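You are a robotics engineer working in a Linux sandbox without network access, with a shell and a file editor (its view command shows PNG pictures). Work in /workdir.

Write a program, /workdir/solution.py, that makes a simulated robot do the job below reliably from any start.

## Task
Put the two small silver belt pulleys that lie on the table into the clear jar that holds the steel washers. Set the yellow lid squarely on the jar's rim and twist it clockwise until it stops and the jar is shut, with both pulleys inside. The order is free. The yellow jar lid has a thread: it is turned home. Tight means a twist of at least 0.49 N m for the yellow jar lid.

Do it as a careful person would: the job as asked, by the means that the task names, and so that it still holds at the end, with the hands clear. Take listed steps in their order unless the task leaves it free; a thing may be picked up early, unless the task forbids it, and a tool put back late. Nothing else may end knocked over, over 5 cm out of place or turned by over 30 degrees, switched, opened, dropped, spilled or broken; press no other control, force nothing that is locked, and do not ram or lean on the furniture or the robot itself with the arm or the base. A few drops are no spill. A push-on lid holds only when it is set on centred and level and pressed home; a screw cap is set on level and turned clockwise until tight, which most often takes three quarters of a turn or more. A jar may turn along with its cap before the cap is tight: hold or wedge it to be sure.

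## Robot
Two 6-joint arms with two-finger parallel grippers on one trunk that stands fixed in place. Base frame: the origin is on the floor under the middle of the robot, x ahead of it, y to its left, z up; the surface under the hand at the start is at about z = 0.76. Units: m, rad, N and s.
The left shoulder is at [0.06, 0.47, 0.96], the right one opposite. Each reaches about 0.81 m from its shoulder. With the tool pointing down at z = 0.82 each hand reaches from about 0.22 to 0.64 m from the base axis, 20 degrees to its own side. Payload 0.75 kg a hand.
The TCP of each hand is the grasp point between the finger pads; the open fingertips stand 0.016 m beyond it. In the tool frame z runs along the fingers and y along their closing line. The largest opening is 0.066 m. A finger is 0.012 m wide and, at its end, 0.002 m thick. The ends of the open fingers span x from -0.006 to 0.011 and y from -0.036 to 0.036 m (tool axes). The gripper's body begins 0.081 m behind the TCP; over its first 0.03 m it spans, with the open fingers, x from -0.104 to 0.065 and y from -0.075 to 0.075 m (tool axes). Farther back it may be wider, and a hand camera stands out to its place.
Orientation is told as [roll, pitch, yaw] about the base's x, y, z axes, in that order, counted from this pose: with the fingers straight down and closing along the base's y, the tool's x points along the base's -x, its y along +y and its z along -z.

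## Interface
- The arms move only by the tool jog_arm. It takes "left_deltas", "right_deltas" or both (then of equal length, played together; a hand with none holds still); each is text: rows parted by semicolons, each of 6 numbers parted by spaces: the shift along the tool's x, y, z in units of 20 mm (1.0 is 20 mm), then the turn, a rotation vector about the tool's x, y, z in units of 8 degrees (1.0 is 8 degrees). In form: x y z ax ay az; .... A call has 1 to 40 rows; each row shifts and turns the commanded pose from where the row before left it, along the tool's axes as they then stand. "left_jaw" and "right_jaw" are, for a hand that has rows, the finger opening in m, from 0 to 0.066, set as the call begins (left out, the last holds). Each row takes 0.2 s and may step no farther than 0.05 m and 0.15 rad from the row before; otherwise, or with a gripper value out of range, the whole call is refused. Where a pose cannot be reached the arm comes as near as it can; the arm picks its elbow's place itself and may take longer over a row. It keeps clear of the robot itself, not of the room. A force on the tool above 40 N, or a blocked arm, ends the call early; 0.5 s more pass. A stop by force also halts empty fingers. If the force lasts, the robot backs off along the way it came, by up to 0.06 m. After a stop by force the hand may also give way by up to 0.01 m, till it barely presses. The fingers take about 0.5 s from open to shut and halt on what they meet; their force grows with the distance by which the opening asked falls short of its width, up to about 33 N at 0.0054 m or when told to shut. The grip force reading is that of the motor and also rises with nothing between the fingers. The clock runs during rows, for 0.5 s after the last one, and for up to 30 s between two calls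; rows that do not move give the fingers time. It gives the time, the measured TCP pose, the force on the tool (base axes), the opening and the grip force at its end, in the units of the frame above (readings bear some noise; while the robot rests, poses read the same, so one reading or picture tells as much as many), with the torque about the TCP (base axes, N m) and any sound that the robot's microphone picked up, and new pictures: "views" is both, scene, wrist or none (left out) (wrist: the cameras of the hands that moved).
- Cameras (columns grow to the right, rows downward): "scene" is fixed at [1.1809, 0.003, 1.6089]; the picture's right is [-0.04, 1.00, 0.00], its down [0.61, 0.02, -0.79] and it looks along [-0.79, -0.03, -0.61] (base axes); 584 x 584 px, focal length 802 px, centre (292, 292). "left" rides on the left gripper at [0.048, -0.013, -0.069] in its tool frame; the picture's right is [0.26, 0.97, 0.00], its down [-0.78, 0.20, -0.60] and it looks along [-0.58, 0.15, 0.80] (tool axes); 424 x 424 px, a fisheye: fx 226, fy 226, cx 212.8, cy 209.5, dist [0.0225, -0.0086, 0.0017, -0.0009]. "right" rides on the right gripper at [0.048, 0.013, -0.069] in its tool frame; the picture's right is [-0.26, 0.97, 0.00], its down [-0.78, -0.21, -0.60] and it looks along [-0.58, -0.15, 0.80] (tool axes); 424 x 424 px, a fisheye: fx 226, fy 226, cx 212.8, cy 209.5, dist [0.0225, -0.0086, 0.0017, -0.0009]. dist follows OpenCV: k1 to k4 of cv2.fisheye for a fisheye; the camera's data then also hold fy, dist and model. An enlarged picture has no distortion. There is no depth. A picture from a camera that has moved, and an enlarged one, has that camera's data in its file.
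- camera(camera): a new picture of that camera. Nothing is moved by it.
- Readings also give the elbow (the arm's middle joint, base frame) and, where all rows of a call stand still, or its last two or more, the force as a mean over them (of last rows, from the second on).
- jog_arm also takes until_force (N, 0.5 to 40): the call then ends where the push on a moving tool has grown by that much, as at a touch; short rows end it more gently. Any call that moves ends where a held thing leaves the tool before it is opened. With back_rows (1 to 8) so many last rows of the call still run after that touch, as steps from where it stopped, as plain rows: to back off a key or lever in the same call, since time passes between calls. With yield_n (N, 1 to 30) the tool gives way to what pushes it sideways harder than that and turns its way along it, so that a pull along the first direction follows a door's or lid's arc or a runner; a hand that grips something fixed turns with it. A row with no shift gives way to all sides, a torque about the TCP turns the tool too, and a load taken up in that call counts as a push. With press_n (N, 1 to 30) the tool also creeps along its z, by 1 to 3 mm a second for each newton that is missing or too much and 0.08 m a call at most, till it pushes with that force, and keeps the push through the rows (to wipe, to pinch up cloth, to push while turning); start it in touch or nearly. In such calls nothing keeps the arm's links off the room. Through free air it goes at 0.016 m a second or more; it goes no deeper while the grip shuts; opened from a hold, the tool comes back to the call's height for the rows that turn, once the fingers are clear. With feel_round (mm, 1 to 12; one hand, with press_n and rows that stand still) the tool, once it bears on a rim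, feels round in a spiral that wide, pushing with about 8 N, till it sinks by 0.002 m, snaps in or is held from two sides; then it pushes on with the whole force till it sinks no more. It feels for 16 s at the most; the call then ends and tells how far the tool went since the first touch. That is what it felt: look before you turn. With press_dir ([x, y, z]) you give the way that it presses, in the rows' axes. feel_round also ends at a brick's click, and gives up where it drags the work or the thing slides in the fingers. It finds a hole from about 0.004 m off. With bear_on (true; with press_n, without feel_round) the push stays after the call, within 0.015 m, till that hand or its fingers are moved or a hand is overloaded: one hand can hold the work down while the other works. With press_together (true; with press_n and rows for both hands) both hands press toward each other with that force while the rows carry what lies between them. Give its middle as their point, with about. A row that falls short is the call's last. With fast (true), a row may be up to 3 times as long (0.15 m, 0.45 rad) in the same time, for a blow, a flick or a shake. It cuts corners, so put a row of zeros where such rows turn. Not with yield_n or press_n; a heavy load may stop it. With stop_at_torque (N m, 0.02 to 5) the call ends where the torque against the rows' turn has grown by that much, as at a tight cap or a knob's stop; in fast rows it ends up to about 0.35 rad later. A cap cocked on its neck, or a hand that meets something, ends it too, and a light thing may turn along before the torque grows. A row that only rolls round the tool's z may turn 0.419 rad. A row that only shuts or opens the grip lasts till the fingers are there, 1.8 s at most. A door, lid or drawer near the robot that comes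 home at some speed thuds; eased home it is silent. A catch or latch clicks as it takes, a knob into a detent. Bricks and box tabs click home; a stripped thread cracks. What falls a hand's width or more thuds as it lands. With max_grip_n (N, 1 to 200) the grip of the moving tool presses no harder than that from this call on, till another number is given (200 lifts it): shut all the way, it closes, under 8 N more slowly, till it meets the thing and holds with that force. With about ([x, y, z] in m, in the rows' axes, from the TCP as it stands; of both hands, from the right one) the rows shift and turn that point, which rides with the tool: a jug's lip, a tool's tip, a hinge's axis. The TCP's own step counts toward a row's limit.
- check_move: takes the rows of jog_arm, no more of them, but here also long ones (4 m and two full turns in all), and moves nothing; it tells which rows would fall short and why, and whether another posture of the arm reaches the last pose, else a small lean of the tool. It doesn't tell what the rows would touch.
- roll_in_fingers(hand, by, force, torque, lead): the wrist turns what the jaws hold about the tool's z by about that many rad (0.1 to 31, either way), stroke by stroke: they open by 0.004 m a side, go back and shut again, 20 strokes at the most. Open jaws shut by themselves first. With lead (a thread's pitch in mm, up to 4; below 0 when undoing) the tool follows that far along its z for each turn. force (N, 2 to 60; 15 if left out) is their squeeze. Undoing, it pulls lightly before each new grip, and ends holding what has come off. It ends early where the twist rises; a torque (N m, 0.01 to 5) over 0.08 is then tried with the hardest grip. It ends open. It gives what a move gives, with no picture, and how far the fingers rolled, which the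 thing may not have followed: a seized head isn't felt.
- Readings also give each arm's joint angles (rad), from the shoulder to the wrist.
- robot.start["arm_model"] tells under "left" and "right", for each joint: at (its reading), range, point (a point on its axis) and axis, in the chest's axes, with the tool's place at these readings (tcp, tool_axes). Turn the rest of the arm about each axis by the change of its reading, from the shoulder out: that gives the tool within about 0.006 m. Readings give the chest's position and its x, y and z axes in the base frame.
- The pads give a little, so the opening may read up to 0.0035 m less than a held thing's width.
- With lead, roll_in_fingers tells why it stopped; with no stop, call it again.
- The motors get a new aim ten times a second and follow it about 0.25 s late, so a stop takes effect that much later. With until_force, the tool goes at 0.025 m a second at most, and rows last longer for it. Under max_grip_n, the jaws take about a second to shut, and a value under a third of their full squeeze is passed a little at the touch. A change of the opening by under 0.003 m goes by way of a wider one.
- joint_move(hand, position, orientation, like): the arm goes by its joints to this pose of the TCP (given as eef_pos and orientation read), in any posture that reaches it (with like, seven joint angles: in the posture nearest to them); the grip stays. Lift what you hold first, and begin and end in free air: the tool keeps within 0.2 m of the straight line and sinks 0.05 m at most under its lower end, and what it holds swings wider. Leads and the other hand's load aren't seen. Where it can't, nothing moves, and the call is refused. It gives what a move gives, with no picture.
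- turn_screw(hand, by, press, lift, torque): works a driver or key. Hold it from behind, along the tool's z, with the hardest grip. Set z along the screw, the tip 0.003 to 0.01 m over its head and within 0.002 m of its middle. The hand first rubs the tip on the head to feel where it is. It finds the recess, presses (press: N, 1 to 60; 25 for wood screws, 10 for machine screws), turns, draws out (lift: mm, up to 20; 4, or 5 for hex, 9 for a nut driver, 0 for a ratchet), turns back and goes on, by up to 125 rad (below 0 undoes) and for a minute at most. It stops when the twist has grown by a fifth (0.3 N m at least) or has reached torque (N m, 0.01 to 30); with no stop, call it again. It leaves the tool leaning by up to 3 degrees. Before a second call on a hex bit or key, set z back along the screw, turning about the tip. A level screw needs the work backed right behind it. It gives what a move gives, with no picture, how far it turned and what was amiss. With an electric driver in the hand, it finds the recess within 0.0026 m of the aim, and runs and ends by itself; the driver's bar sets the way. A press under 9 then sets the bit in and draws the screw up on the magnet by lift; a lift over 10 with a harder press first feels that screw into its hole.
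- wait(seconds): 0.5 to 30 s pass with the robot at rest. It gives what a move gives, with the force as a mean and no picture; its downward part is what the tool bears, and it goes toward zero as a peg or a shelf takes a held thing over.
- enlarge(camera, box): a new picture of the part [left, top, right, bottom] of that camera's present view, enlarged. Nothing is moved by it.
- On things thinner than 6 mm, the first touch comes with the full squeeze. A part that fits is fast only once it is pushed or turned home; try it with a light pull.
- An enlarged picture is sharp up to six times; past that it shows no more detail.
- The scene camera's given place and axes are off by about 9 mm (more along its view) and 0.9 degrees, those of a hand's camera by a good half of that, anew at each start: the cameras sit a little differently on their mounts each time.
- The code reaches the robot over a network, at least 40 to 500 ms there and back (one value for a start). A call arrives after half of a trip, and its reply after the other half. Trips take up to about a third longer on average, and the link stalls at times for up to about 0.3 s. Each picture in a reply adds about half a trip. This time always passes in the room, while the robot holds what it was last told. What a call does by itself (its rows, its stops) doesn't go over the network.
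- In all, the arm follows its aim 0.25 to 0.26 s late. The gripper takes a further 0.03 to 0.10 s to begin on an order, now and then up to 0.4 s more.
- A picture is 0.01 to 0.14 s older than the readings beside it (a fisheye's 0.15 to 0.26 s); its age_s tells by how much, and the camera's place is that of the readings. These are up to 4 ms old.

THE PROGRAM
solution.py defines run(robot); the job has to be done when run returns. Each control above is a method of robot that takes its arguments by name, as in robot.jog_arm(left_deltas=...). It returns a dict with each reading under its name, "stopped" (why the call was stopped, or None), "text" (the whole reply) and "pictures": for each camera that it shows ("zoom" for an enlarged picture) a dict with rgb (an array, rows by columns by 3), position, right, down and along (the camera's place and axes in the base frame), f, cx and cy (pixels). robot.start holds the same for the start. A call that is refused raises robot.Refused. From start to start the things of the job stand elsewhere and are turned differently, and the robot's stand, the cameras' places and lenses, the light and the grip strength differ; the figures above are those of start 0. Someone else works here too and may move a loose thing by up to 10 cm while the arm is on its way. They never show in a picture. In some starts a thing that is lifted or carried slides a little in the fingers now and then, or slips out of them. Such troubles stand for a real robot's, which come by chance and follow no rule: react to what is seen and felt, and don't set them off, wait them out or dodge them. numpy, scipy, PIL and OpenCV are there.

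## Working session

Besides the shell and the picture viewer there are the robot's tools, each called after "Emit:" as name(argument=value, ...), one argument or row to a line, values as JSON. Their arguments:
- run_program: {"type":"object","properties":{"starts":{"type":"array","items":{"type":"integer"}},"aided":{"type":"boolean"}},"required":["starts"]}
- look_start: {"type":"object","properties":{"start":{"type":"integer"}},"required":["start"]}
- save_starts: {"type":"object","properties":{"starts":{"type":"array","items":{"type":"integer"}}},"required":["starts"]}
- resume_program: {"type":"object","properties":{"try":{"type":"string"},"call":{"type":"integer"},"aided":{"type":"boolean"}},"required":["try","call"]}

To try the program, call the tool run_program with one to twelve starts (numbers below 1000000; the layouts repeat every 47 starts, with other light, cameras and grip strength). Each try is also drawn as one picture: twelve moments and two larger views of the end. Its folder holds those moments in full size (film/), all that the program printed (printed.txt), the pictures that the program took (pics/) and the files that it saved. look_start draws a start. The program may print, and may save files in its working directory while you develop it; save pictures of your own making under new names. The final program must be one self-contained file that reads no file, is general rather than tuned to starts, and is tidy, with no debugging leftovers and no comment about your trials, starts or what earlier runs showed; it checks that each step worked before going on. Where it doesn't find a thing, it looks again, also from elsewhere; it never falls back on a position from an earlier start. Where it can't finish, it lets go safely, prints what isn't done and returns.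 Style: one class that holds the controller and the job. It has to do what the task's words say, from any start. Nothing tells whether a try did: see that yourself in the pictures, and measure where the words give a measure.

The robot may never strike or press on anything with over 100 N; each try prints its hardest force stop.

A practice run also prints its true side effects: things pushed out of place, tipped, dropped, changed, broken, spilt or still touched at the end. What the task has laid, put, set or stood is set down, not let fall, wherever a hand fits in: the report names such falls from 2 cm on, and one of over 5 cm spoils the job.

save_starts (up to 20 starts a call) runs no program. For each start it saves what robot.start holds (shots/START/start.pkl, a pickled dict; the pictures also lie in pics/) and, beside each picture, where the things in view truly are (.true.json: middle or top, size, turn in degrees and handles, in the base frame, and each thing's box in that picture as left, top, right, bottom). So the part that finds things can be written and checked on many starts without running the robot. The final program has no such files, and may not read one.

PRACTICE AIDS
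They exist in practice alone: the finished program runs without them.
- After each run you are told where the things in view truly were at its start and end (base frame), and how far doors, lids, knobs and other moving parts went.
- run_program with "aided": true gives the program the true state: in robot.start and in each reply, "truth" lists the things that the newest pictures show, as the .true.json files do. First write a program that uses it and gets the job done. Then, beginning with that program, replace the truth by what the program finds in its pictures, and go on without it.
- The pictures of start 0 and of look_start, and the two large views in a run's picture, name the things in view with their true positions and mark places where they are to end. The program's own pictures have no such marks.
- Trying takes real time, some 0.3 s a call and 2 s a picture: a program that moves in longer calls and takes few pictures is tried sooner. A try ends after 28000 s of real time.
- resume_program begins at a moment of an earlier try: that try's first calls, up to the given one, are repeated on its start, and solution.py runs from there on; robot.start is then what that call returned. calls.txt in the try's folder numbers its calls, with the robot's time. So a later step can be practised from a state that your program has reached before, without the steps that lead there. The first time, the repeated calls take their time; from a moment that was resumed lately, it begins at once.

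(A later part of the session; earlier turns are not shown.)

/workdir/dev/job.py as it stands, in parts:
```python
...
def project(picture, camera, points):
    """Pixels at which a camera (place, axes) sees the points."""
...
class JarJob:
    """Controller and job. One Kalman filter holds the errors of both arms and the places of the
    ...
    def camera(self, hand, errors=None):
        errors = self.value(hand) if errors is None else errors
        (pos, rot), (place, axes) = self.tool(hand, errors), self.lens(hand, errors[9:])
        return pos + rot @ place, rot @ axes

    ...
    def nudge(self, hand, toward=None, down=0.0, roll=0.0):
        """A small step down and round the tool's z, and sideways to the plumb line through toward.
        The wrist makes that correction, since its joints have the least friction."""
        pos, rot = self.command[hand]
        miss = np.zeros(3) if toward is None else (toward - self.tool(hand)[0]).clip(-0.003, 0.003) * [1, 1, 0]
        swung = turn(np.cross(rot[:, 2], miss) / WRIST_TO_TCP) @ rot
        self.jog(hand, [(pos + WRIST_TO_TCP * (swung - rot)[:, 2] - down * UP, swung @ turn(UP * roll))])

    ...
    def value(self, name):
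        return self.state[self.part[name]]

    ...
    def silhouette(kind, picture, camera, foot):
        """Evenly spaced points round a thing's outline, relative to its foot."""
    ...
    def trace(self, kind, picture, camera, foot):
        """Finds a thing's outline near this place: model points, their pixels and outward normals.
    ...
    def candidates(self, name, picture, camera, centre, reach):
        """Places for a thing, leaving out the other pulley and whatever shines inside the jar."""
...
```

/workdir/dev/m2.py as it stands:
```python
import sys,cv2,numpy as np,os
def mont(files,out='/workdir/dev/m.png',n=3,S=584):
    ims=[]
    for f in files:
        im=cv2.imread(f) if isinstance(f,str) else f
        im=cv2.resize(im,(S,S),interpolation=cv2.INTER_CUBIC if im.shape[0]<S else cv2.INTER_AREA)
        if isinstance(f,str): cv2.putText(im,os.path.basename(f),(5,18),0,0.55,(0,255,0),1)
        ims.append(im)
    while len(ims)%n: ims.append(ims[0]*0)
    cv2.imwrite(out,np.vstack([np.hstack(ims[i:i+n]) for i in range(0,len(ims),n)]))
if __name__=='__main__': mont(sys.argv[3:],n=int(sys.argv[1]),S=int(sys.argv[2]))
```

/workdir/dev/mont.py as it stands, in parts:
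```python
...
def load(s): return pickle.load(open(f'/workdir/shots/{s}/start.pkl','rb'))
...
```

```bash
cd /workdir; grep -v ' see .*fish' runs/017_start2/trace.txt | sed -n '1,200p' | cut -c1-170 | awk '/> take/{c++} c==1||c>=3' | head -150
```

```text
 24  36.0 > take left first pulley
 25  39.4    mv l err [-0.  -0.5 -1.2] [0.3902 0.1195 0.9038] z[ 3.3 -3.6] F[14.1, -16.1, -0.9] T[0.34, 0.23, -0.01] o0.0401
 26  41.3    mv l err [ 0.1  2.3 -0.9] [0.3903 0.1223 0.8135] z[ 3.3 -3.3] F[1.0, -1.7, 6.6] T[0.24, 0.31, 0.02] o0.0401
 28  41.3    see l first pulley zoom  True [0.3911 0.1198 0.7599] rel [ 0.6  0.9 -0.7]
 28  41.3 > lower left [0.3905 0.1206 0.7803]
 29  44.1    nd l [-0.3  0.5 29.6] lag -1.7 [0.3902 0.121  0.8099] z[ 3.6 -3.7] F[1.2, -2.0, 5.4] T[0.32, 0.19, -0.02] o0.0401 -0.06
 30  45.3    nd l [-0.8  0.8 24.4] lag -2.9 [0.3898 0.1214 0.8047] z[ 3.5 -3.6] F[-3.3, 3.1, 4.6] T[0.33, 0.21, 0.01] o0.0401 0.0
 31  46.7    nd l [-0.6  0.9 19.5] lag -4.0 [0.3899 0.1215 0.7998] z[ 3.4 -3.5] F[-2.9, 3.1, 4.4] T[0.24, 0.25, 0.0] o0.0401 -0.04
 32  48.0    nd l [ 0.5 -0.8 16.3] lag -3.3 [0.391  0.1198 0.7966] z[ 3.7 -4. ] F[-3.5, 3.0, 4.9] T[0.3, 0.21, -0.01] o0.0401 0.0
 33  49.1    nd l [ 1.  -1.6 13.4] lag -2.0 [0.3915 0.1189 0.7937] z[ 4.  -4.3] F[1.6, -2.6, 5.3] T[0.28, 0.25, 0.0] o0.0401 -0.02
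 34  50.4    nd l [ 0.4 -0.5  9.8] lag -1.5 [0.391  0.1201 0.7901] z[ 3.7 -4. ] F[1.3, -3.2, 5.0] T[0.14, 0.17, 0.08] o0.0401 -0.02
 35  51.5    nd l [-1.2  1.2  4.4] lag -2.8 [0.3894 0.1217 0.7847] z[ 3.2 -3.5] F[-2.0, 2.0, 5.4] T[0.22, 0.21, 0.06] o0.0401 -0.05
 36  52.8    nd l [0.6 1.2 1.2] lag -2.2 [0.3912 0.1217 0.7815] z[ 3.7 -3.5] F[-0.2, 0.8, 5.3] T[0.22, 0.31, -0.02] o0.0401 -0.01
 37  54.0    nd l [-0.4 -0.4 -0.1] lag -2.4 [0.3902 0.1201 0.7802] z[ 3.4 -4. ] F[-0.4, -1.0, 5.6] T[0.31, 0.2, -0.01] o0.0401 -0.01
      = lower -0.0001228330020272006
       [0.3901 0.1204 0.7796] z[ 3.4 -3.8] F[-0.5, 0.8, 6.1] T[0.15, 0.26, 0.06] o0.0166
 38  56.2 !! fetch PicklingError("Can't pickle <class '<run_path>.Hold'>: import of module '<run_path>' failed")
 38  56.2 !! stow PicklingError("Can't pickle <class '<run_path>.Hold'>: import of module '<run_path>' failed")
Traceback (most recent call last):
  File "solution.py", line 998, in run
    j.run(); extra(j)
    ~~~~~^^
  File "solution.py", line 926, in run
    steps[step][0]()
    ~~~~~~~~~~~~~~^^
  File "solution.py", line 916, in <lambda>
    steps = {PULLEYS[0]: (lambda: self.stow(PULLEYS[0]), "the first pulley isn't in the jar"),
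                                  ~~~~~~~~~^^^^^^^^^^^^
  File "solution.py", line 981, in f
    try: r = getattr(JarJob, n)(s, *a, **k)
             ~~~~~~~~~~~~~~~~~~^^^^^^^^^^^^
  File "solution.py", line 796, in stow
    self.fetch(hand, name)
    ~~~~~~~~~~^^^^^^^^^^^^
  File "solution.py", line 981, in f
    try: r = getattr(JarJob, n)(s, *a, **k)
             ~~~~~~~~~~~~~~~~~~^^^^^^^^^^^^
  File "solution.py", line 720, in fetch
    self.take(hand, name, self.plan_grip(hand, name, goal))
    ~~~~~~~~~^^^^^^^^^^^^^^^^^^^^^^^^^^^^^^^^^^^^^^^^^^^^^^
  File "solution.py", line 988, in f
    if n in TRUTH_AFTER: s.tr()
                         ~~~~^^
  File "solution.py", line 963, in tr
    o = s.robot.camera(camera=cam)
  File "solution.py", line 953, in f
    if n == 'camera': e['snap'] = pickle.dumps({a: v for a, v in j.__dict__.items() if a not in ('robot', 'reading')})
                                  ~~~~~~~~~~~~^^^^^^^^^^^^^^^^^^^^^^^^^^^^^^^^^^^^^^^^^^^^^^^^^^^^^^^^^^^^^^^^^^^^^^^^
_pickle.PicklingError: Can't pickle <class '<run_path>.Hold'>: import of module '<run_path>' failed
```

```bash
cd /workdir/dev && sed -i "s/if a not in ('robot', 'reading')/if a not in ('robot', 'reading', 'held')/" wrap.py && sed -i 's/swung = turn(np.cross(rot\[:, 2\], miss) \/ WRIST_TO_TCP)/swung = turn(0.7 * np.cross(rot[:, 2], miss) \/ WRIST_TO_TCP)/' job.py && cat job.py wrap.py > ../solution.py; wc -l job.py
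```

```text
938 job.py
```

Emit:
run_program(
  starts=[2,3],
  aided=true,
)

```text
start 2: the program ran to its end; ended at 543 s after 418 calls; force stops 0; side effects: jar was pushed out of place; jar is still touched; picture: runs/018_start2/film.png
truly, at the start (base frame, m): belt pulley middle [0.341, 0.1, 0.768], turned -154.0 degrees; washer jar middle [0.466, 0.022, 0.808], turned 50.0 degrees; belt pulley middle [0.399, 0.12, 0.768], turned 87.0 degrees; yellow jar lid middle [0.41, -0.07, 0.775], turned -90.0 degrees; steel washer middle [0.467, 0.023, 0.774], turned 110.0 degrees; steel washer middle [0.466, 0.022, 0.771], turned 90.0 degrees; steel washer middle [0.467, 0.023, 0.768], turned 70.0 degrees; steel washer middle [0.466, 0.022, 0.765], turned 50.0 degrees; eraser middle [0.55, -0.22, 0.766], turned -110.0 degrees; yellow sticky flag middle [0.624, -0.018, 0.76], turned 138.0 degrees; small screwdriver middle [0.663, -0.094, 0.767], turned -53.0 degrees
truly, at the end (base frame, m): belt pulley middle [0.313, 0.482, 0.986], turned -134.0 degrees; washer jar middle [0.314, 0.469, 1.007], turned 96.0 degrees; belt pulley middle [0.32, 0.468, 0.981], turned 119.0 degrees; steel washer middle [0.322, 0.467, 0.973], turned 154.0 degrees; steel washer middle [0.321, 0.467, 0.97], turned 135.0 degrees; steel washer middle [0.32, 0.469, 0.967], turned 115.0 degrees; steel washer middle [0.32, 0.468, 0.964], turned 96.0 degrees; sponge middle [0.57, -0.52, 0.776]; flux remover bottle middle [0.58, -0.68, 0.872], turned 110.0 degrees; marker pen middle [0.56, -0.35, 0.769], turned -78.0 degrees; yellow sticky flag middle [0.585, 0.248, 0.777], turned 85.0 degrees
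truly, parts that move: cardboard box lid turns from 0 (shut) to 150 (open) degrees: -0 at the start, -0 to -0 on the way, -0 at the end; flux remover bottle trigger turns from 0 (shut) to 20 (open) degrees: -0 at the start, -0 to -0 on the way, -0 at the end; control box power switch turns from -9 (shut) to 9 (open) degrees: 9 at the start, 9 to 9 on the way, 9 at the end
Trouble: the left hand has no grip on the jar
Trouble: the jar is nowhere to be seen
Trouble: the jar is nowhere to be seen
Trouble: the jar is nowhere to be seen
Trouble: the jar is nowhere to be seen
Not done: the lid isn't on the jar; the lid isn't tight; the jar may not be in its place

start 3: the program ran to its end; ended at 566 s after 425 calls; force stops 0; side effects: none; picture: runs/018_start3/film.png
truly, at the start (base frame, m): belt pulley middle [0.431, 0.699, 0.768], turned -162.0 degrees; washer jar middle [0.502, 0.44, 0.808], turned 19.0 degrees; belt pulley middle [0.537, 0.624, 0.768], turned -55.0 degrees; steel washer middle [0.503, 0.44, 0.774], turned 79.0 degrees; yellow jar lid middle [0.622, 0.523, 0.775], turned -45.0 degrees
truly, at the end (base frame, m): washer jar middle [0.513, 0.443, 0.808], turned -21.0 degrees; yellow jar lid middle [0.513, 0.443, 0.845], turned 30.0 degrees; steel washer middle [0.519, 0.44, 0.774], turned 40.0 degrees
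truly, parts that move: cardboard box lid turns from 0 (shut) to 150 (open) degrees: -0 at the start, -0 to -0 on the way, -0 at the end
Trouble: lost sight of the jar
Trouble: lost sight of the jar
Trouble: stopped in row 5 (left hand): the held thing left the tool; the commanded pose is now the measured one
Trouble: lost sight of the jar
Trouble: lost sight of the jar
Not done: the lid isn't tight; the jar may not be in its place
```

```bash
cd /workdir; for s in 2 3; do grep -E '!!|##|> (stow|cap|screw|shift|put_back|recover)|= |TRUTH' runs/018_start$s/trace.txt | cut -c1-190 | head -70; done
```

```text
  9   5.7 > stow first pulley
      = lower -0.0007136101235218906
      TRUTH pulley [0.341, 0.1, 0.768] y-154 t0 | pulley [0.4, 0.121, 0.768] y88 t0 | jar [0.466, 0.022, 0.808] y50 t0 | lid [0.41, -0.07, 0.775] y-90 t0 |
      = lower 0.00012129167574403965
      TRUTH pulley [0.467, 0.021, 0.784] y87 t0 | jar [0.466, 0.022, 0.808] y49 t0 | lid [0.41, -0.07, 0.775] y-90 t0 |
 56  79.9 > stow second pulley
      = lower 0.00038327308605845545
      TRUTH pulley [0.341, 0.1, 0.768] y-153 t0 | pulley [0.467, 0.02, 0.784] y87 t0 | jar [0.466, 0.022, 0.808] y49 t0 | lid [0.41, -0.07, 0.775] y-90 t0 |
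      = lower -0.002790850278453716
      TRUTH pulley [0.473, 0.033, 0.797] y-165 t25 | pulley [0.466, 0.024, 0.784] y84 t25 | jar [0.465, 0.022, 0.808] y49 t1 | lid [0.41, -0.07, 0.775] y-90 t0 |
 91 126.3 > cap
      = free_spot [0.4085 0.0738 0.76  ]
      = free_spot None
 91 126.3 > shift jar [0.4085 0.0738 0.76  ]
      = lower -0.00014354746147282604
107 146.1 !! take RuntimeError('the left hand has no grip on the jar')
107 146.1 !! fetch RuntimeError('the left hand has no grip on the jar')
107 146.1 !! shift RuntimeError('the left hand has no grip on the jar')
107 146.1 !! cap RuntimeError('the left hand has no grip on the jar')
107 146.1 > recover
      TRUTH pulley [0.474, 0.034, 0.796] y-169 t28 | pulley [0.466, 0.025, 0.784] y81 t28 | jar [0.466, 0.023, 0.808] y47 t0 | lid [0.41, -0.07, 0.775] y-90 t0 |
      TRUTH pulley [0.474, 0.034, 0.796] y-169 t28 | pulley [0.466, 0.024, 0.784] y81 t28 | jar [0.466, 0.023, 0.808] y47 t0 | lid [0.41, -0.07, 0.775] y-90 t0 |
113 156.4 > cap
182 240.7 !! locate RuntimeError('the jar is nowhere to be seen')
182 240.7 !! cap RuntimeError('the jar is nowhere to be seen')
182 240.7 > recover
      TRUTH pulley [0.298, 0.301, 0.9] y-166 t42 | pulley [0.293, 0.287, 0.892] y95 t42 | jar [0.295, 0.287, 0.917] y57 t15 | lid [0.41, -0.07, 0.775] y-90 t0 |
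184 248.1 > cap
269 348.2 !! locate RuntimeError('the jar is nowhere to be seen')
269 348.2 !! cap RuntimeError('the jar is nowhere to be seen')
269 348.2 > recover
      TRUTH pulley [0.314, 0.483, 0.987] y-132 t55 | pulley [0.321, 0.469, 0.982] y119 t55 | jar [0.315, 0.469, 1.007] y96 t1 | lid [0.41, -0.07, 0.775] y-90 t0 |
271 352.1 > cap
329 428.6 !! locate RuntimeError('the jar is nowhere to be seen')
329 428.6 !! cap RuntimeError('the jar is nowhere to be seen')
329 428.6 > recover
      TRUTH pulley [0.437, 0.299, 0.902] y-157 t49 | pulley [0.436, 0.284, 0.896] y109 t49 | jar [0.437, 0.284, 0.922] y70 t15 | lid [0.41, -0.07, 0.775] y-90 t0 |
331 435.9 > cap
415 536.7 !! locate RuntimeError('the jar is nowhere to be seen')
415 536.7 !! cap RuntimeError('the jar is nowhere to be seen')
415 536.7 > recover
      TRUTH pulley [0.313, 0.483, 0.986] y-134 t61 | pulley [0.321, 0.468, 0.981] y119 t61 | jar [0.314, 0.469, 1.007] y96 t1 | lid [0.41, -0.07, 0.775] y-90 t0 |
417 541.6 > recover
      TRUTH pulley [0.313, 0.482, 0.986] y-134 t61 | pulley [0.32, 0.468, 0.981] y119 t61 | jar [0.314, 0.469, 1.007] y96 t1 |
  9   3.6 > stow first pulley
      = lower -0.00010965754903247138
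      TRUTH pulley [0.431, 0.699, 0.768] y-162 t0 | pulley [0.538, 0.625, 0.768] y-46 t0 | jar [0.502, 0.44, 0.808] y19 t0 | lid [0.622, 0.523, 0.775] y-45 t0 |
      = lower -0.0013382468355875865
      TRUTH pulley [0.431, 0.699, 0.768] y-162 t0 | pulley [0.504, 0.441, 0.784] y-69 t0 | jar [0.502, 0.44, 0.808] y19 t0 | lid [0.622, 0.523, 0.775] y-45 t0 |
 56  59.7 > stow second pulley
      = lower 0.00028045539957233245
      TRUTH pulley [0.432, 0.699, 0.768] y-163 t0 | pulley [0.504, 0.441, 0.784] y-68 t0 | jar [0.502, 0.44, 0.808] y19 t0 | lid [0.622, 0.523, 0.775] y-45 t0 |
      = lower 0.0003091979053814198
      TRUTH pulley [0.501, 0.442, 0.8] y148 t1 | pulley [0.504, 0.442, 0.784] y-68 t1 | jar [0.501, 0.441, 0.808] y19 t1 | lid [0.622, 0.523, 0.775] y-45 t0 |
 90  95.9 > cap
      = lower -0.00014243590217388746
      TRUTH pulley [0.502, 0.441, 0.8] y148 t0 | pulley [0.504, 0.441, 0.784] y-68 t0 | jar [0.502, 0.441, 0.808] y19 t0 | lid [0.624, 0.524, 0.775] y-45 t1 |
      = check_hold True
      = lower 0.011099121755696495
      TRUTH pulley [0.502, 0.442, 0.8] y149 t0 | pulley [0.505, 0.442, 0.784] y-67 t0 | jar [0.502, 0.441, 0.808] y20 t0 | lid [0.502, 0.441, 0.847] y-45 t0 |
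129 135.4 > screw
      = lower -0.0021193451614569536
      TRUTH jar [0.502, 0.441, 0.808] y20 t0 | lid [0.502, 0.441, 0.847] y-45 t0 |
      TRUTH jar [0.5, 0.439, 0.808] y-18 t0 | lid [0.5, 0.439, 0.845] y34 t0 |
      TRUTH jar [0.442, 0.127, 0.86] y165 t0 | lid [0.442, 0.127, 0.896] y-144 t0 |
173 194.8 !! hold_jar RuntimeError('lost sight of the jar')
177 206.7 !! screw RuntimeError('lost sight of the jar')
177 206.7 > recover
      TRUTH pulley [0.442, 0.125, 0.852] y-66 t0 | pulley [0.44, 0.126, 0.836] y78 t0 | jar [0.442, 0.125, 0.86] y165 t0 | lid [0.443, 0.125, 0.896] y-144 t0 |
      = lower 0.016976095700108162
      TRUTH pulley [0.503, 0.439, 0.8] y33 t0 | pulley [0.502, 0.437, 0.784] y176 t0 | jar [0.502, 0.44, 0.808] y-97 t0 | lid [0.502, 0.44, 0.845] y-45 t0 |
191 228.4 > screw
      = lower -0.001029597720690334
      TRUTH pulley [0.503, 0.439, 0.8] y33 t0 | pulley [0.502, 0.437, 0.784] y176 t0 | jar [0.502, 0.44, 0.808] y-97 t0 | lid [0.502, 0.439, 0.845] y-45 t0 |
      TRUTH pulley [0.504, 0.444, 0.8] y112 t0 | pulley [0.506, 0.443, 0.784] y-104 t0 | jar [0.503, 0.443, 0.808] y-17 t0 | lid [0.504, 0.443, 0.845] y34 t1 |
      TRUTH pulley [0.443, 0.126, 0.849] y-65 t1 | pulley [0.441, 0.128, 0.833] y78 t1 | jar [0.443, 0.127, 0.857] y165 t1 | lid [0.443, 0.126, 0.894] y-144 t1 |
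236 288.9 !! hold_jar RuntimeError('lost sight of the jar')
240 300.9 !! screw RuntimeError('lost sight of the jar')
240 300.9 > recover
      TRUTH pulley [0.443, 0.124, 0.849] y-66 t1 | pulley [0.441, 0.126, 0.833] y78 t1 | jar [0.444, 0.125, 0.857] y165 t1 | lid [0.443, 0.124, 0.894] y-144 t1 |
      = lower 0.01935223312482437
      TRUTH pulley [0.503, 0.443, 0.8] y33 t9 | pulley [0.501, 0.439, 0.784] y176 t9 | jar [0.501, 0.44, 0.808] y-97 t0 | lid [0.501, 0.44, 0.845] y-46 t0 |
254 322.5 > screw
      = lower -0.00033473195558952895
      TRUTH pulley [0.503, 0.444, 0.8] y33 t10 | pulley [0.501, 0.439, 0.784] y176 t10 | jar [0.501, 0.44, 0.808] y-97 t0 | lid [0.501, 0.44, 0.845] y-46 t0 |
      TRUTH pulley [0.488, 0.449, 0.794] y106 t42 | pulley [0.501, 0.446, 0.783] y-101 t42 | jar [0.502, 0.446, 0.808] y-17 t1 | lid [0.502, 0.446, 0.845] y34 t1 |
   ## 293 ['stopped in row 5 (left hand): the held thing left the tool; the commanded pose is now the measured one']
293 369.5 !! offer RuntimeError('stopped in row 5 (left hand): the held thing left the tool; the commanded pose is now the measured one')
293 369.5 !! screw RuntimeError('stopped in row 5 (left hand): the held thing left the tool; the commanded pose is now the measured one')
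293 369.5 > recover
      TRUTH pulley [0.499, 0.452, 0.784] y37 t99 | pulley [0.516, 0.441, 0.783] y-109 t65 | jar [0.512, 0.443, 0.808] y-21 t0 | lid [0.512, 0.443, 0.845] y30 t0 |
      TRUTH pulley [0.499, 0.452, 0.784] y37 t99 | pulley [0.516, 0.441, 0.783] y-109 t65 | jar [0.512, 0.443, 0.808] y-21 t0 | lid [0.512, 0.443, 0.845] y30 t0 |
299 377.4 > screw
      = lower -0.000664042836645562
      TRUTH pulley [0.499, 0.451, 0.784] y38 t99 | pulley [0.516, 0.441, 0.783] y-110 t65 | jar [0.512, 0.442, 0.808] y-21 t0 | lid [0.512, 0.442, 0.845] y30 t0 |
      TRUTH pulley [0.501, 0.433, 0.784] y117 t99 | pulley [0.514, 0.447, 0.783] y-30 t65 | jar [0.512, 0.444, 0.808] y58 t0 | lid [0.512, 0.444, 0.845] y109 t0 |
      TRUTH pulley [0.454, 0.139, 0.833] y-60 t99 | pulley [0.441, 0.124, 0.832] y152 t64 | jar [0.443, 0.127, 0.857] y-119 t1 | lid [0.443, 0.127, 0.894] y-68 t1 |
344 438.1 !! hold_jar RuntimeError('lost sight of the jar')
348 450.0 !! screw RuntimeError('lost sight of the jar')
348 450.0 > recover
      TRUTH pulley [0.442, 0.122, 0.832] y152 t64 | jar [0.444, 0.125, 0.857] y-120 t1 | lid [0.443, 0.125, 0.894] y-69 t1 |
      = lower 0.018976808288421965
      TRUTH pulley [0.517, 0.44, 0.783] y-110 t64 | jar [0.513, 0.442, 0.808] y-21 t0 | lid [0.513, 0.442, 0.845] y30 t0 |
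361 470.8 > screw
      = lower 4.9106691049738416e-05
      TRUTH pulley [0.518, 0.44, 0.783] y-110 t64 | jar [0.513, 0.442, 0.808] y-21 t0 | lid [0.513, 0.442, 0.845] y30 t0 |
      TRUTH pulley [0.515, 0.447, 0.783] y-31 t64 | jar [0.513, 0.443, 0.808] y59 t0 | lid [0.513, 0.443, 0.845] y110 t0 |
      TRUTH pulley [0.445, 0.122, 0.834] y152 t63 | jar [0.446, 0.126, 0.859] y-119 t1 | lid [0.446, 0.126, 0.896] y-68 t1 |
406 531.4 !! hold_jar RuntimeError('lost sight of the jar')
410 543.3 !! screw RuntimeError('lost sight of the jar')
410 543.3 > recover
      TRUTH pulley [0.445, 0.121, 0.833] y151 t62 | jar [0.447, 0.124, 0.859] y-119 t1 | lid [0.446, 0.124, 0.895] y-68 t1 |
      = lower 0.018849318490201106
      TRUTH pulley [0.517, 0.441, 0.783] y-110 t63 | jar [0.513, 0.443, 0.808] y-21 t0 | lid [0.513, 0.443, 0.845] y30 t0 |
```

```bash
cd /workdir; awk '$1+0>=143 && $1+0<=177 || $1+0>=289 && $1+0<=296' runs/018_start3/trace.txt | cut -c1-170; cat > dev/rp.py <<'E'
import sys,pickle,numpy as np,cv2
from job import *
from m2 import mont
np.set_printoptions(precision=4,suppress=True,linewidth=200)
def getlog(run): return pickle.load(open(f'/workdir/runs/{run}/log.pkl','rb'))
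def pic(e):
    p=dict(list(e[2]['pictures'].values())[0]); p['rgb']=cv2.imdecode(p['rgb'],1); return p
def job(e):
    j=JarJob.__new__(JarJob); j.__dict__.update(pickle.loads(e[2]['snap'])); return j
def draw(j,p,cam,kind,foot,S=600):
    im=cv2.resize(p['rgb'][...,::-1],(S,S),interpolation=cv2.INTER_CUBIC); k=S/p['rgb'].shape[0]
    for f in np.reshape(foot,(-1,3)):
        for q in project(p,cam,f+j.silhouette(kind,p,cam,f)): cv2.circle(im,tuple(int(v) for v in (q+.5)*k),1,(255,0,0),-1)
        t=j.trace(kind,p,cam,f)
        if t is not None:
            for q in t[1]: cv2.circle(im,tuple(int(v) for v in (q+.5)*k),2,(0,0,255),-1)
    return im
if __name__=='__main__':
    log=getlog(sys.argv[1]); mont([pic(log[int(i)])['rgb'][...,::-1].copy() for i in sys.argv[4:]],n=int(sys.argv[2]),S=int(sys.argv[3]))
E
cd dev; python3 - <<'E'
from rp import *
log=getlog('018_start3'); ims=[]
for i,e in enumerate(log):
    if e[0]=='camera' and e[1]['camera']=='right' and i>100:
        j=job(e);p=pic(e);cam=j.camera('right'); c=j.candidates('jar',p,cam,j.value('jar'),0.14); print(i,j.value('jar'),c)
        ims.append(draw(j,p,cam,'capped jar',[j.value('jar')]+c))
        if log[i+1][0]=='enlarge': ims.append(draw(j,pic(log[i+1]),cam,'capped jar',c[0]))
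mont(ims[:3],n=3,S=560)
E
```

```text
143 151.8    nd l [ 0.2 -0.1  6.3] lag -0.2 [0.4942 0.4348 0.8613] z[ 0.2 -0.1] F[4.9, -1.1, 5.4] T[0.17, 0.41, 0.0] o0.0658 0.0
144 152.8    nd l [-0.7  0.4  2.1] lag -0.4 [0.4933 0.4353 0.8571] z[ 0.1 -0. ] F[3.8, -1.3, 5.5] T[0.05, 0.4, 0.05] o0.0658 0.01
145 153.7    nd l [-0.8  0.6 -0.7] lag -1.1 [0.4932 0.4356 0.8544] z[-0. -0.] F[2.1, -0.7, 5.4] T[0.04, 0.39, 0.0] o0.0658 -0.01
146 154.6    nd l [-1.3  0.3 -1.7] lag -2.2 [0.4927 0.4353 0.8534] z[-0.1 -0.1] F[-3.4, -0.6, 4.2] T[0.05, 0.17, -0.01] o0.0658 0.01
147 155.5    nd l [ 0.7 -0.1 -2.1] lag -2.6 [0.4947 0.4348 0.8529] z[ 0.3 -0.2] F[3.3, -0.6, 5.9] T[0.12, 0.37, 0.02] o0.0658 0.02
149 157.4 > thread left
150 158.7    nd l [ 1.7 -0.4 92.4] lag 5.0 [0.4957 0.4345 0.8525] z[ 0.8 -0.4] F[9.5, -2.1, 18.8] T[-0.12, 0.82, -0.01] o0.0514 0.01
151 160.0    nd l [ 1.8 -1.1 92.6] lag 5.5 [0.4959 0.4339 0.8526] z[ 1.  -0.4] F[6.2, 0.3, 15.8] T[-0.41, 0.57, 0.21] o0.0514 0.0
152 161.4    nd l [ 1.5 -1.4 92.4] lag 5.5 [0.4956 0.4336 0.8524] z[ 0.9 -0.4] F[-2.6, -0.3, 12.7] T[-0.44, -0.17, 0.16] o0.0513 -0.01
153 162.7    nd l [ 0.8 -1.1 92.2] lag 5.5 [0.4948 0.4339 0.8523] z[ 0.7 -0.2] F[2.0, -0.9, 13.3] T[-0.33, 0.4, 0.15] o0.0513 0.01
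154 164.0    nd l [ 0.3 -0.9 92. ] lag 5.5 [0.4943 0.434  0.8521] z[0.6 0. ] F[7.6, -1.9, 13.3] T[-0.36, 0.35, 0.2] o0.0513 0.02
155 165.3    nd l [-0.  -0.4 91.7] lag 5.4 [0.494  0.4345 0.8518] z[0.4 0.2] F[4.0, -2.0, 12.5] T[-0.37, 0.18, 0.19] o0.0513 0.01
156 166.6    nd l [-0.2 -0.1 91.4] lag 5.3 [0.4938 0.4348 0.8515] z[0.5 0.2] F[4.3, -2.0, 13.9] T[-0.39, 0.41, 0.24] o0.0513 0.03
157 168.0    nd l [-0.2  0.1 91.1] lag 5.2 [0.4939 0.435  0.8511] z[0.4 0.4] F[-2.0, -2.2, 14.0] T[-0.39, 0.34, 0.16] o0.0513 -0.02
158 169.3    nd l [-0.2  0.3 90.8] lag 5.1 [0.4938 0.4352 0.8508] z[0.4 0.4] F[2.6, -2.3, 14.7] T[-0.39, 0.45, 0.16] o0.0513 0.03
159 170.7    nd l [-0.2  0.6 90.6] lag 5.1 [0.4939 0.4355 0.8506] z[0.4 0.4] F[-1.3, -1.4, 14.1] T[-0.09, 0.56, 0.11] o0.0513 0.0
160 172.2    nd l [-0.1  0.9 90.3] lag 5.0 [0.4939 0.4358 0.8503] z[0.4 0.4] F[0.7, -1.3, 15.5] T[-0.16, 0.45, 0.14] o0.0513 0.03
161 173.6    nd l [ 0.1  1.1 90.1] lag 5.0 [0.4941 0.436  0.8502] z[0.4 0.3] F[2.9, -1.9, 14.5] T[-0.05, 0.64, 0.09] o0.0513 0.02
162 174.9    nd l [ 0.3  1.  89.8] lag 4.9 [0.4943 0.4359 0.8498] z[0.4 0.2] F[-0.3, 0.3, 14.2] T[0.06, 0.66, 0.06] o0.0513 0.0
163 176.2    nd l [ 0.3 -0.4 89.8] lag 5.2 [0.4943 0.4345 0.8499] z[0.5 0.1] F[8.1, -2.0, 19.0] T[0.05, 0.98, 0.2] o0.0513 -0.01
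164 177.5    nd l [-0.7 -0.7 89.7] lag 5.2 [0.4933 0.4343 0.8497] z[ 0.2 -0.1] F[5.6, -1.5, 19.0] T[-0.01, 0.95, 0.29] o0.0513 -0.01
165 178.4    nd l  lag -2.6 [0.4924 0.4346 0.8499] z[-0.1  0.1] F[-8.6, -0.5, 4.5] T[-0.21, -0.7, 0.01] o0.0513 0.04
166 178.4 > offer left
167 180.5    mv l err [-1.4 -0.3 -7. ] [0.491  0.4343 0.8979] z[-0.6 -0.2] F[-1.5, -0.9, -10.4] T[0.09, -0.39, -0.02] o0.0513
168 189.0    mv l err [ 0.4  1.4 -4.5] [0.4304 0.1214 0.9004] z[-0.4  0.4] F[-17.8, 16.2, -4.5] T[-0.28, -0.24, -0.04] o0.0513
169 189.0 > hold_jar right
171 194.8    mv r err [ 0.4  0.8 -0.5] [0.3906 0.0573 0.8475] z[30.7 48.4] F[-5.6, -10.3, 7.9] T[-0.29, 0.15, 0.08] o0.0660
173 194.8    see r jar zoom  False [0.4546 0.0912 0.8166] rel [0. 0. 0.]
173 194.8    see r jar zoom MOVED False [0.4546 0.0912 0.8166] rel [0. 0. 0.]
173 194.8 !! hold_jar RuntimeError('lost sight of the jar')
175 201.0    mv r err [-0.1 -1.4  0.3] [ 0.3215 -0.0538  0.8628] z[30.8 48.3] F[5.8, 6.5, -13.6] T[-0.42, 0.22, 0.06] o0.0660
176 203.1    mv r err [-0.2 -0.1 -0.2] [ 0.3213 -0.0539  0.9448] z[30.7 48.4] F[4.9, 9.2, -13.2] T[0.41, -0.22, -0.03] o0.0660
177 206.7 !! screw RuntimeError('lost sight of the jar')
177 206.7 > recover
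289 364.2    nd l [ 0.1  2.7 93.5] lag 7.3 [0.4926 0.4364 0.8533] z[0.6 2.1] F[3.2, -3.3, 19.0] T[-0.24, 0.65, 0.34] o0.0509 0.0
290 365.5    nd l [ 1.5  5.5 93.6] lag 7.7 [0.494  0.4391 0.8533] z[0.9 2.1] F[-2.7, 1.3, 17.7] T[-0.09, 0.18, 0.21] o0.0509 -0.03
291 366.4    nd l  lag 0.2 [0.4929 0.4389 0.8539] z[0.5 2. ] F[-4.7, 1.3, 6.6] T[-0.14, -0.92, 0.02] o0.0509 -0.03
292 366.4 > offer left
293 369.5    mv l err [ 1.  -1.3 -2.6] [0.4938 0.4375 0.9024] z[0.3 2.1] F[-6.3, 1.5, -2.9] T[-0.17, -0.38, -0.05] o0.0000
293 369.5 !! offer RuntimeError('stopped in row 5 (left hand): the held thing left the tool; the commanded pose is now the measured one')
293 369.5 !! screw RuntimeError('stopped in row 5 (left hand): the held thing left the tool; the commanded pose is now the measured one')
293 369.5 > recover
295 371.1 > let_go left 0.02
172 [0.43  0.12  0.812] [array([0.4546, 0.0912, 0.8166])]
235 [0.43  0.12  0.812] [array([0.4549, 0.0919, 0.8156])]
343 [0.43  0.12  0.812] [array([0.4552, 0.0921, 0.8151])]
405 [0.43  0.12  0.812] [array([0.4567, 0.0896, 0.8155])]
```

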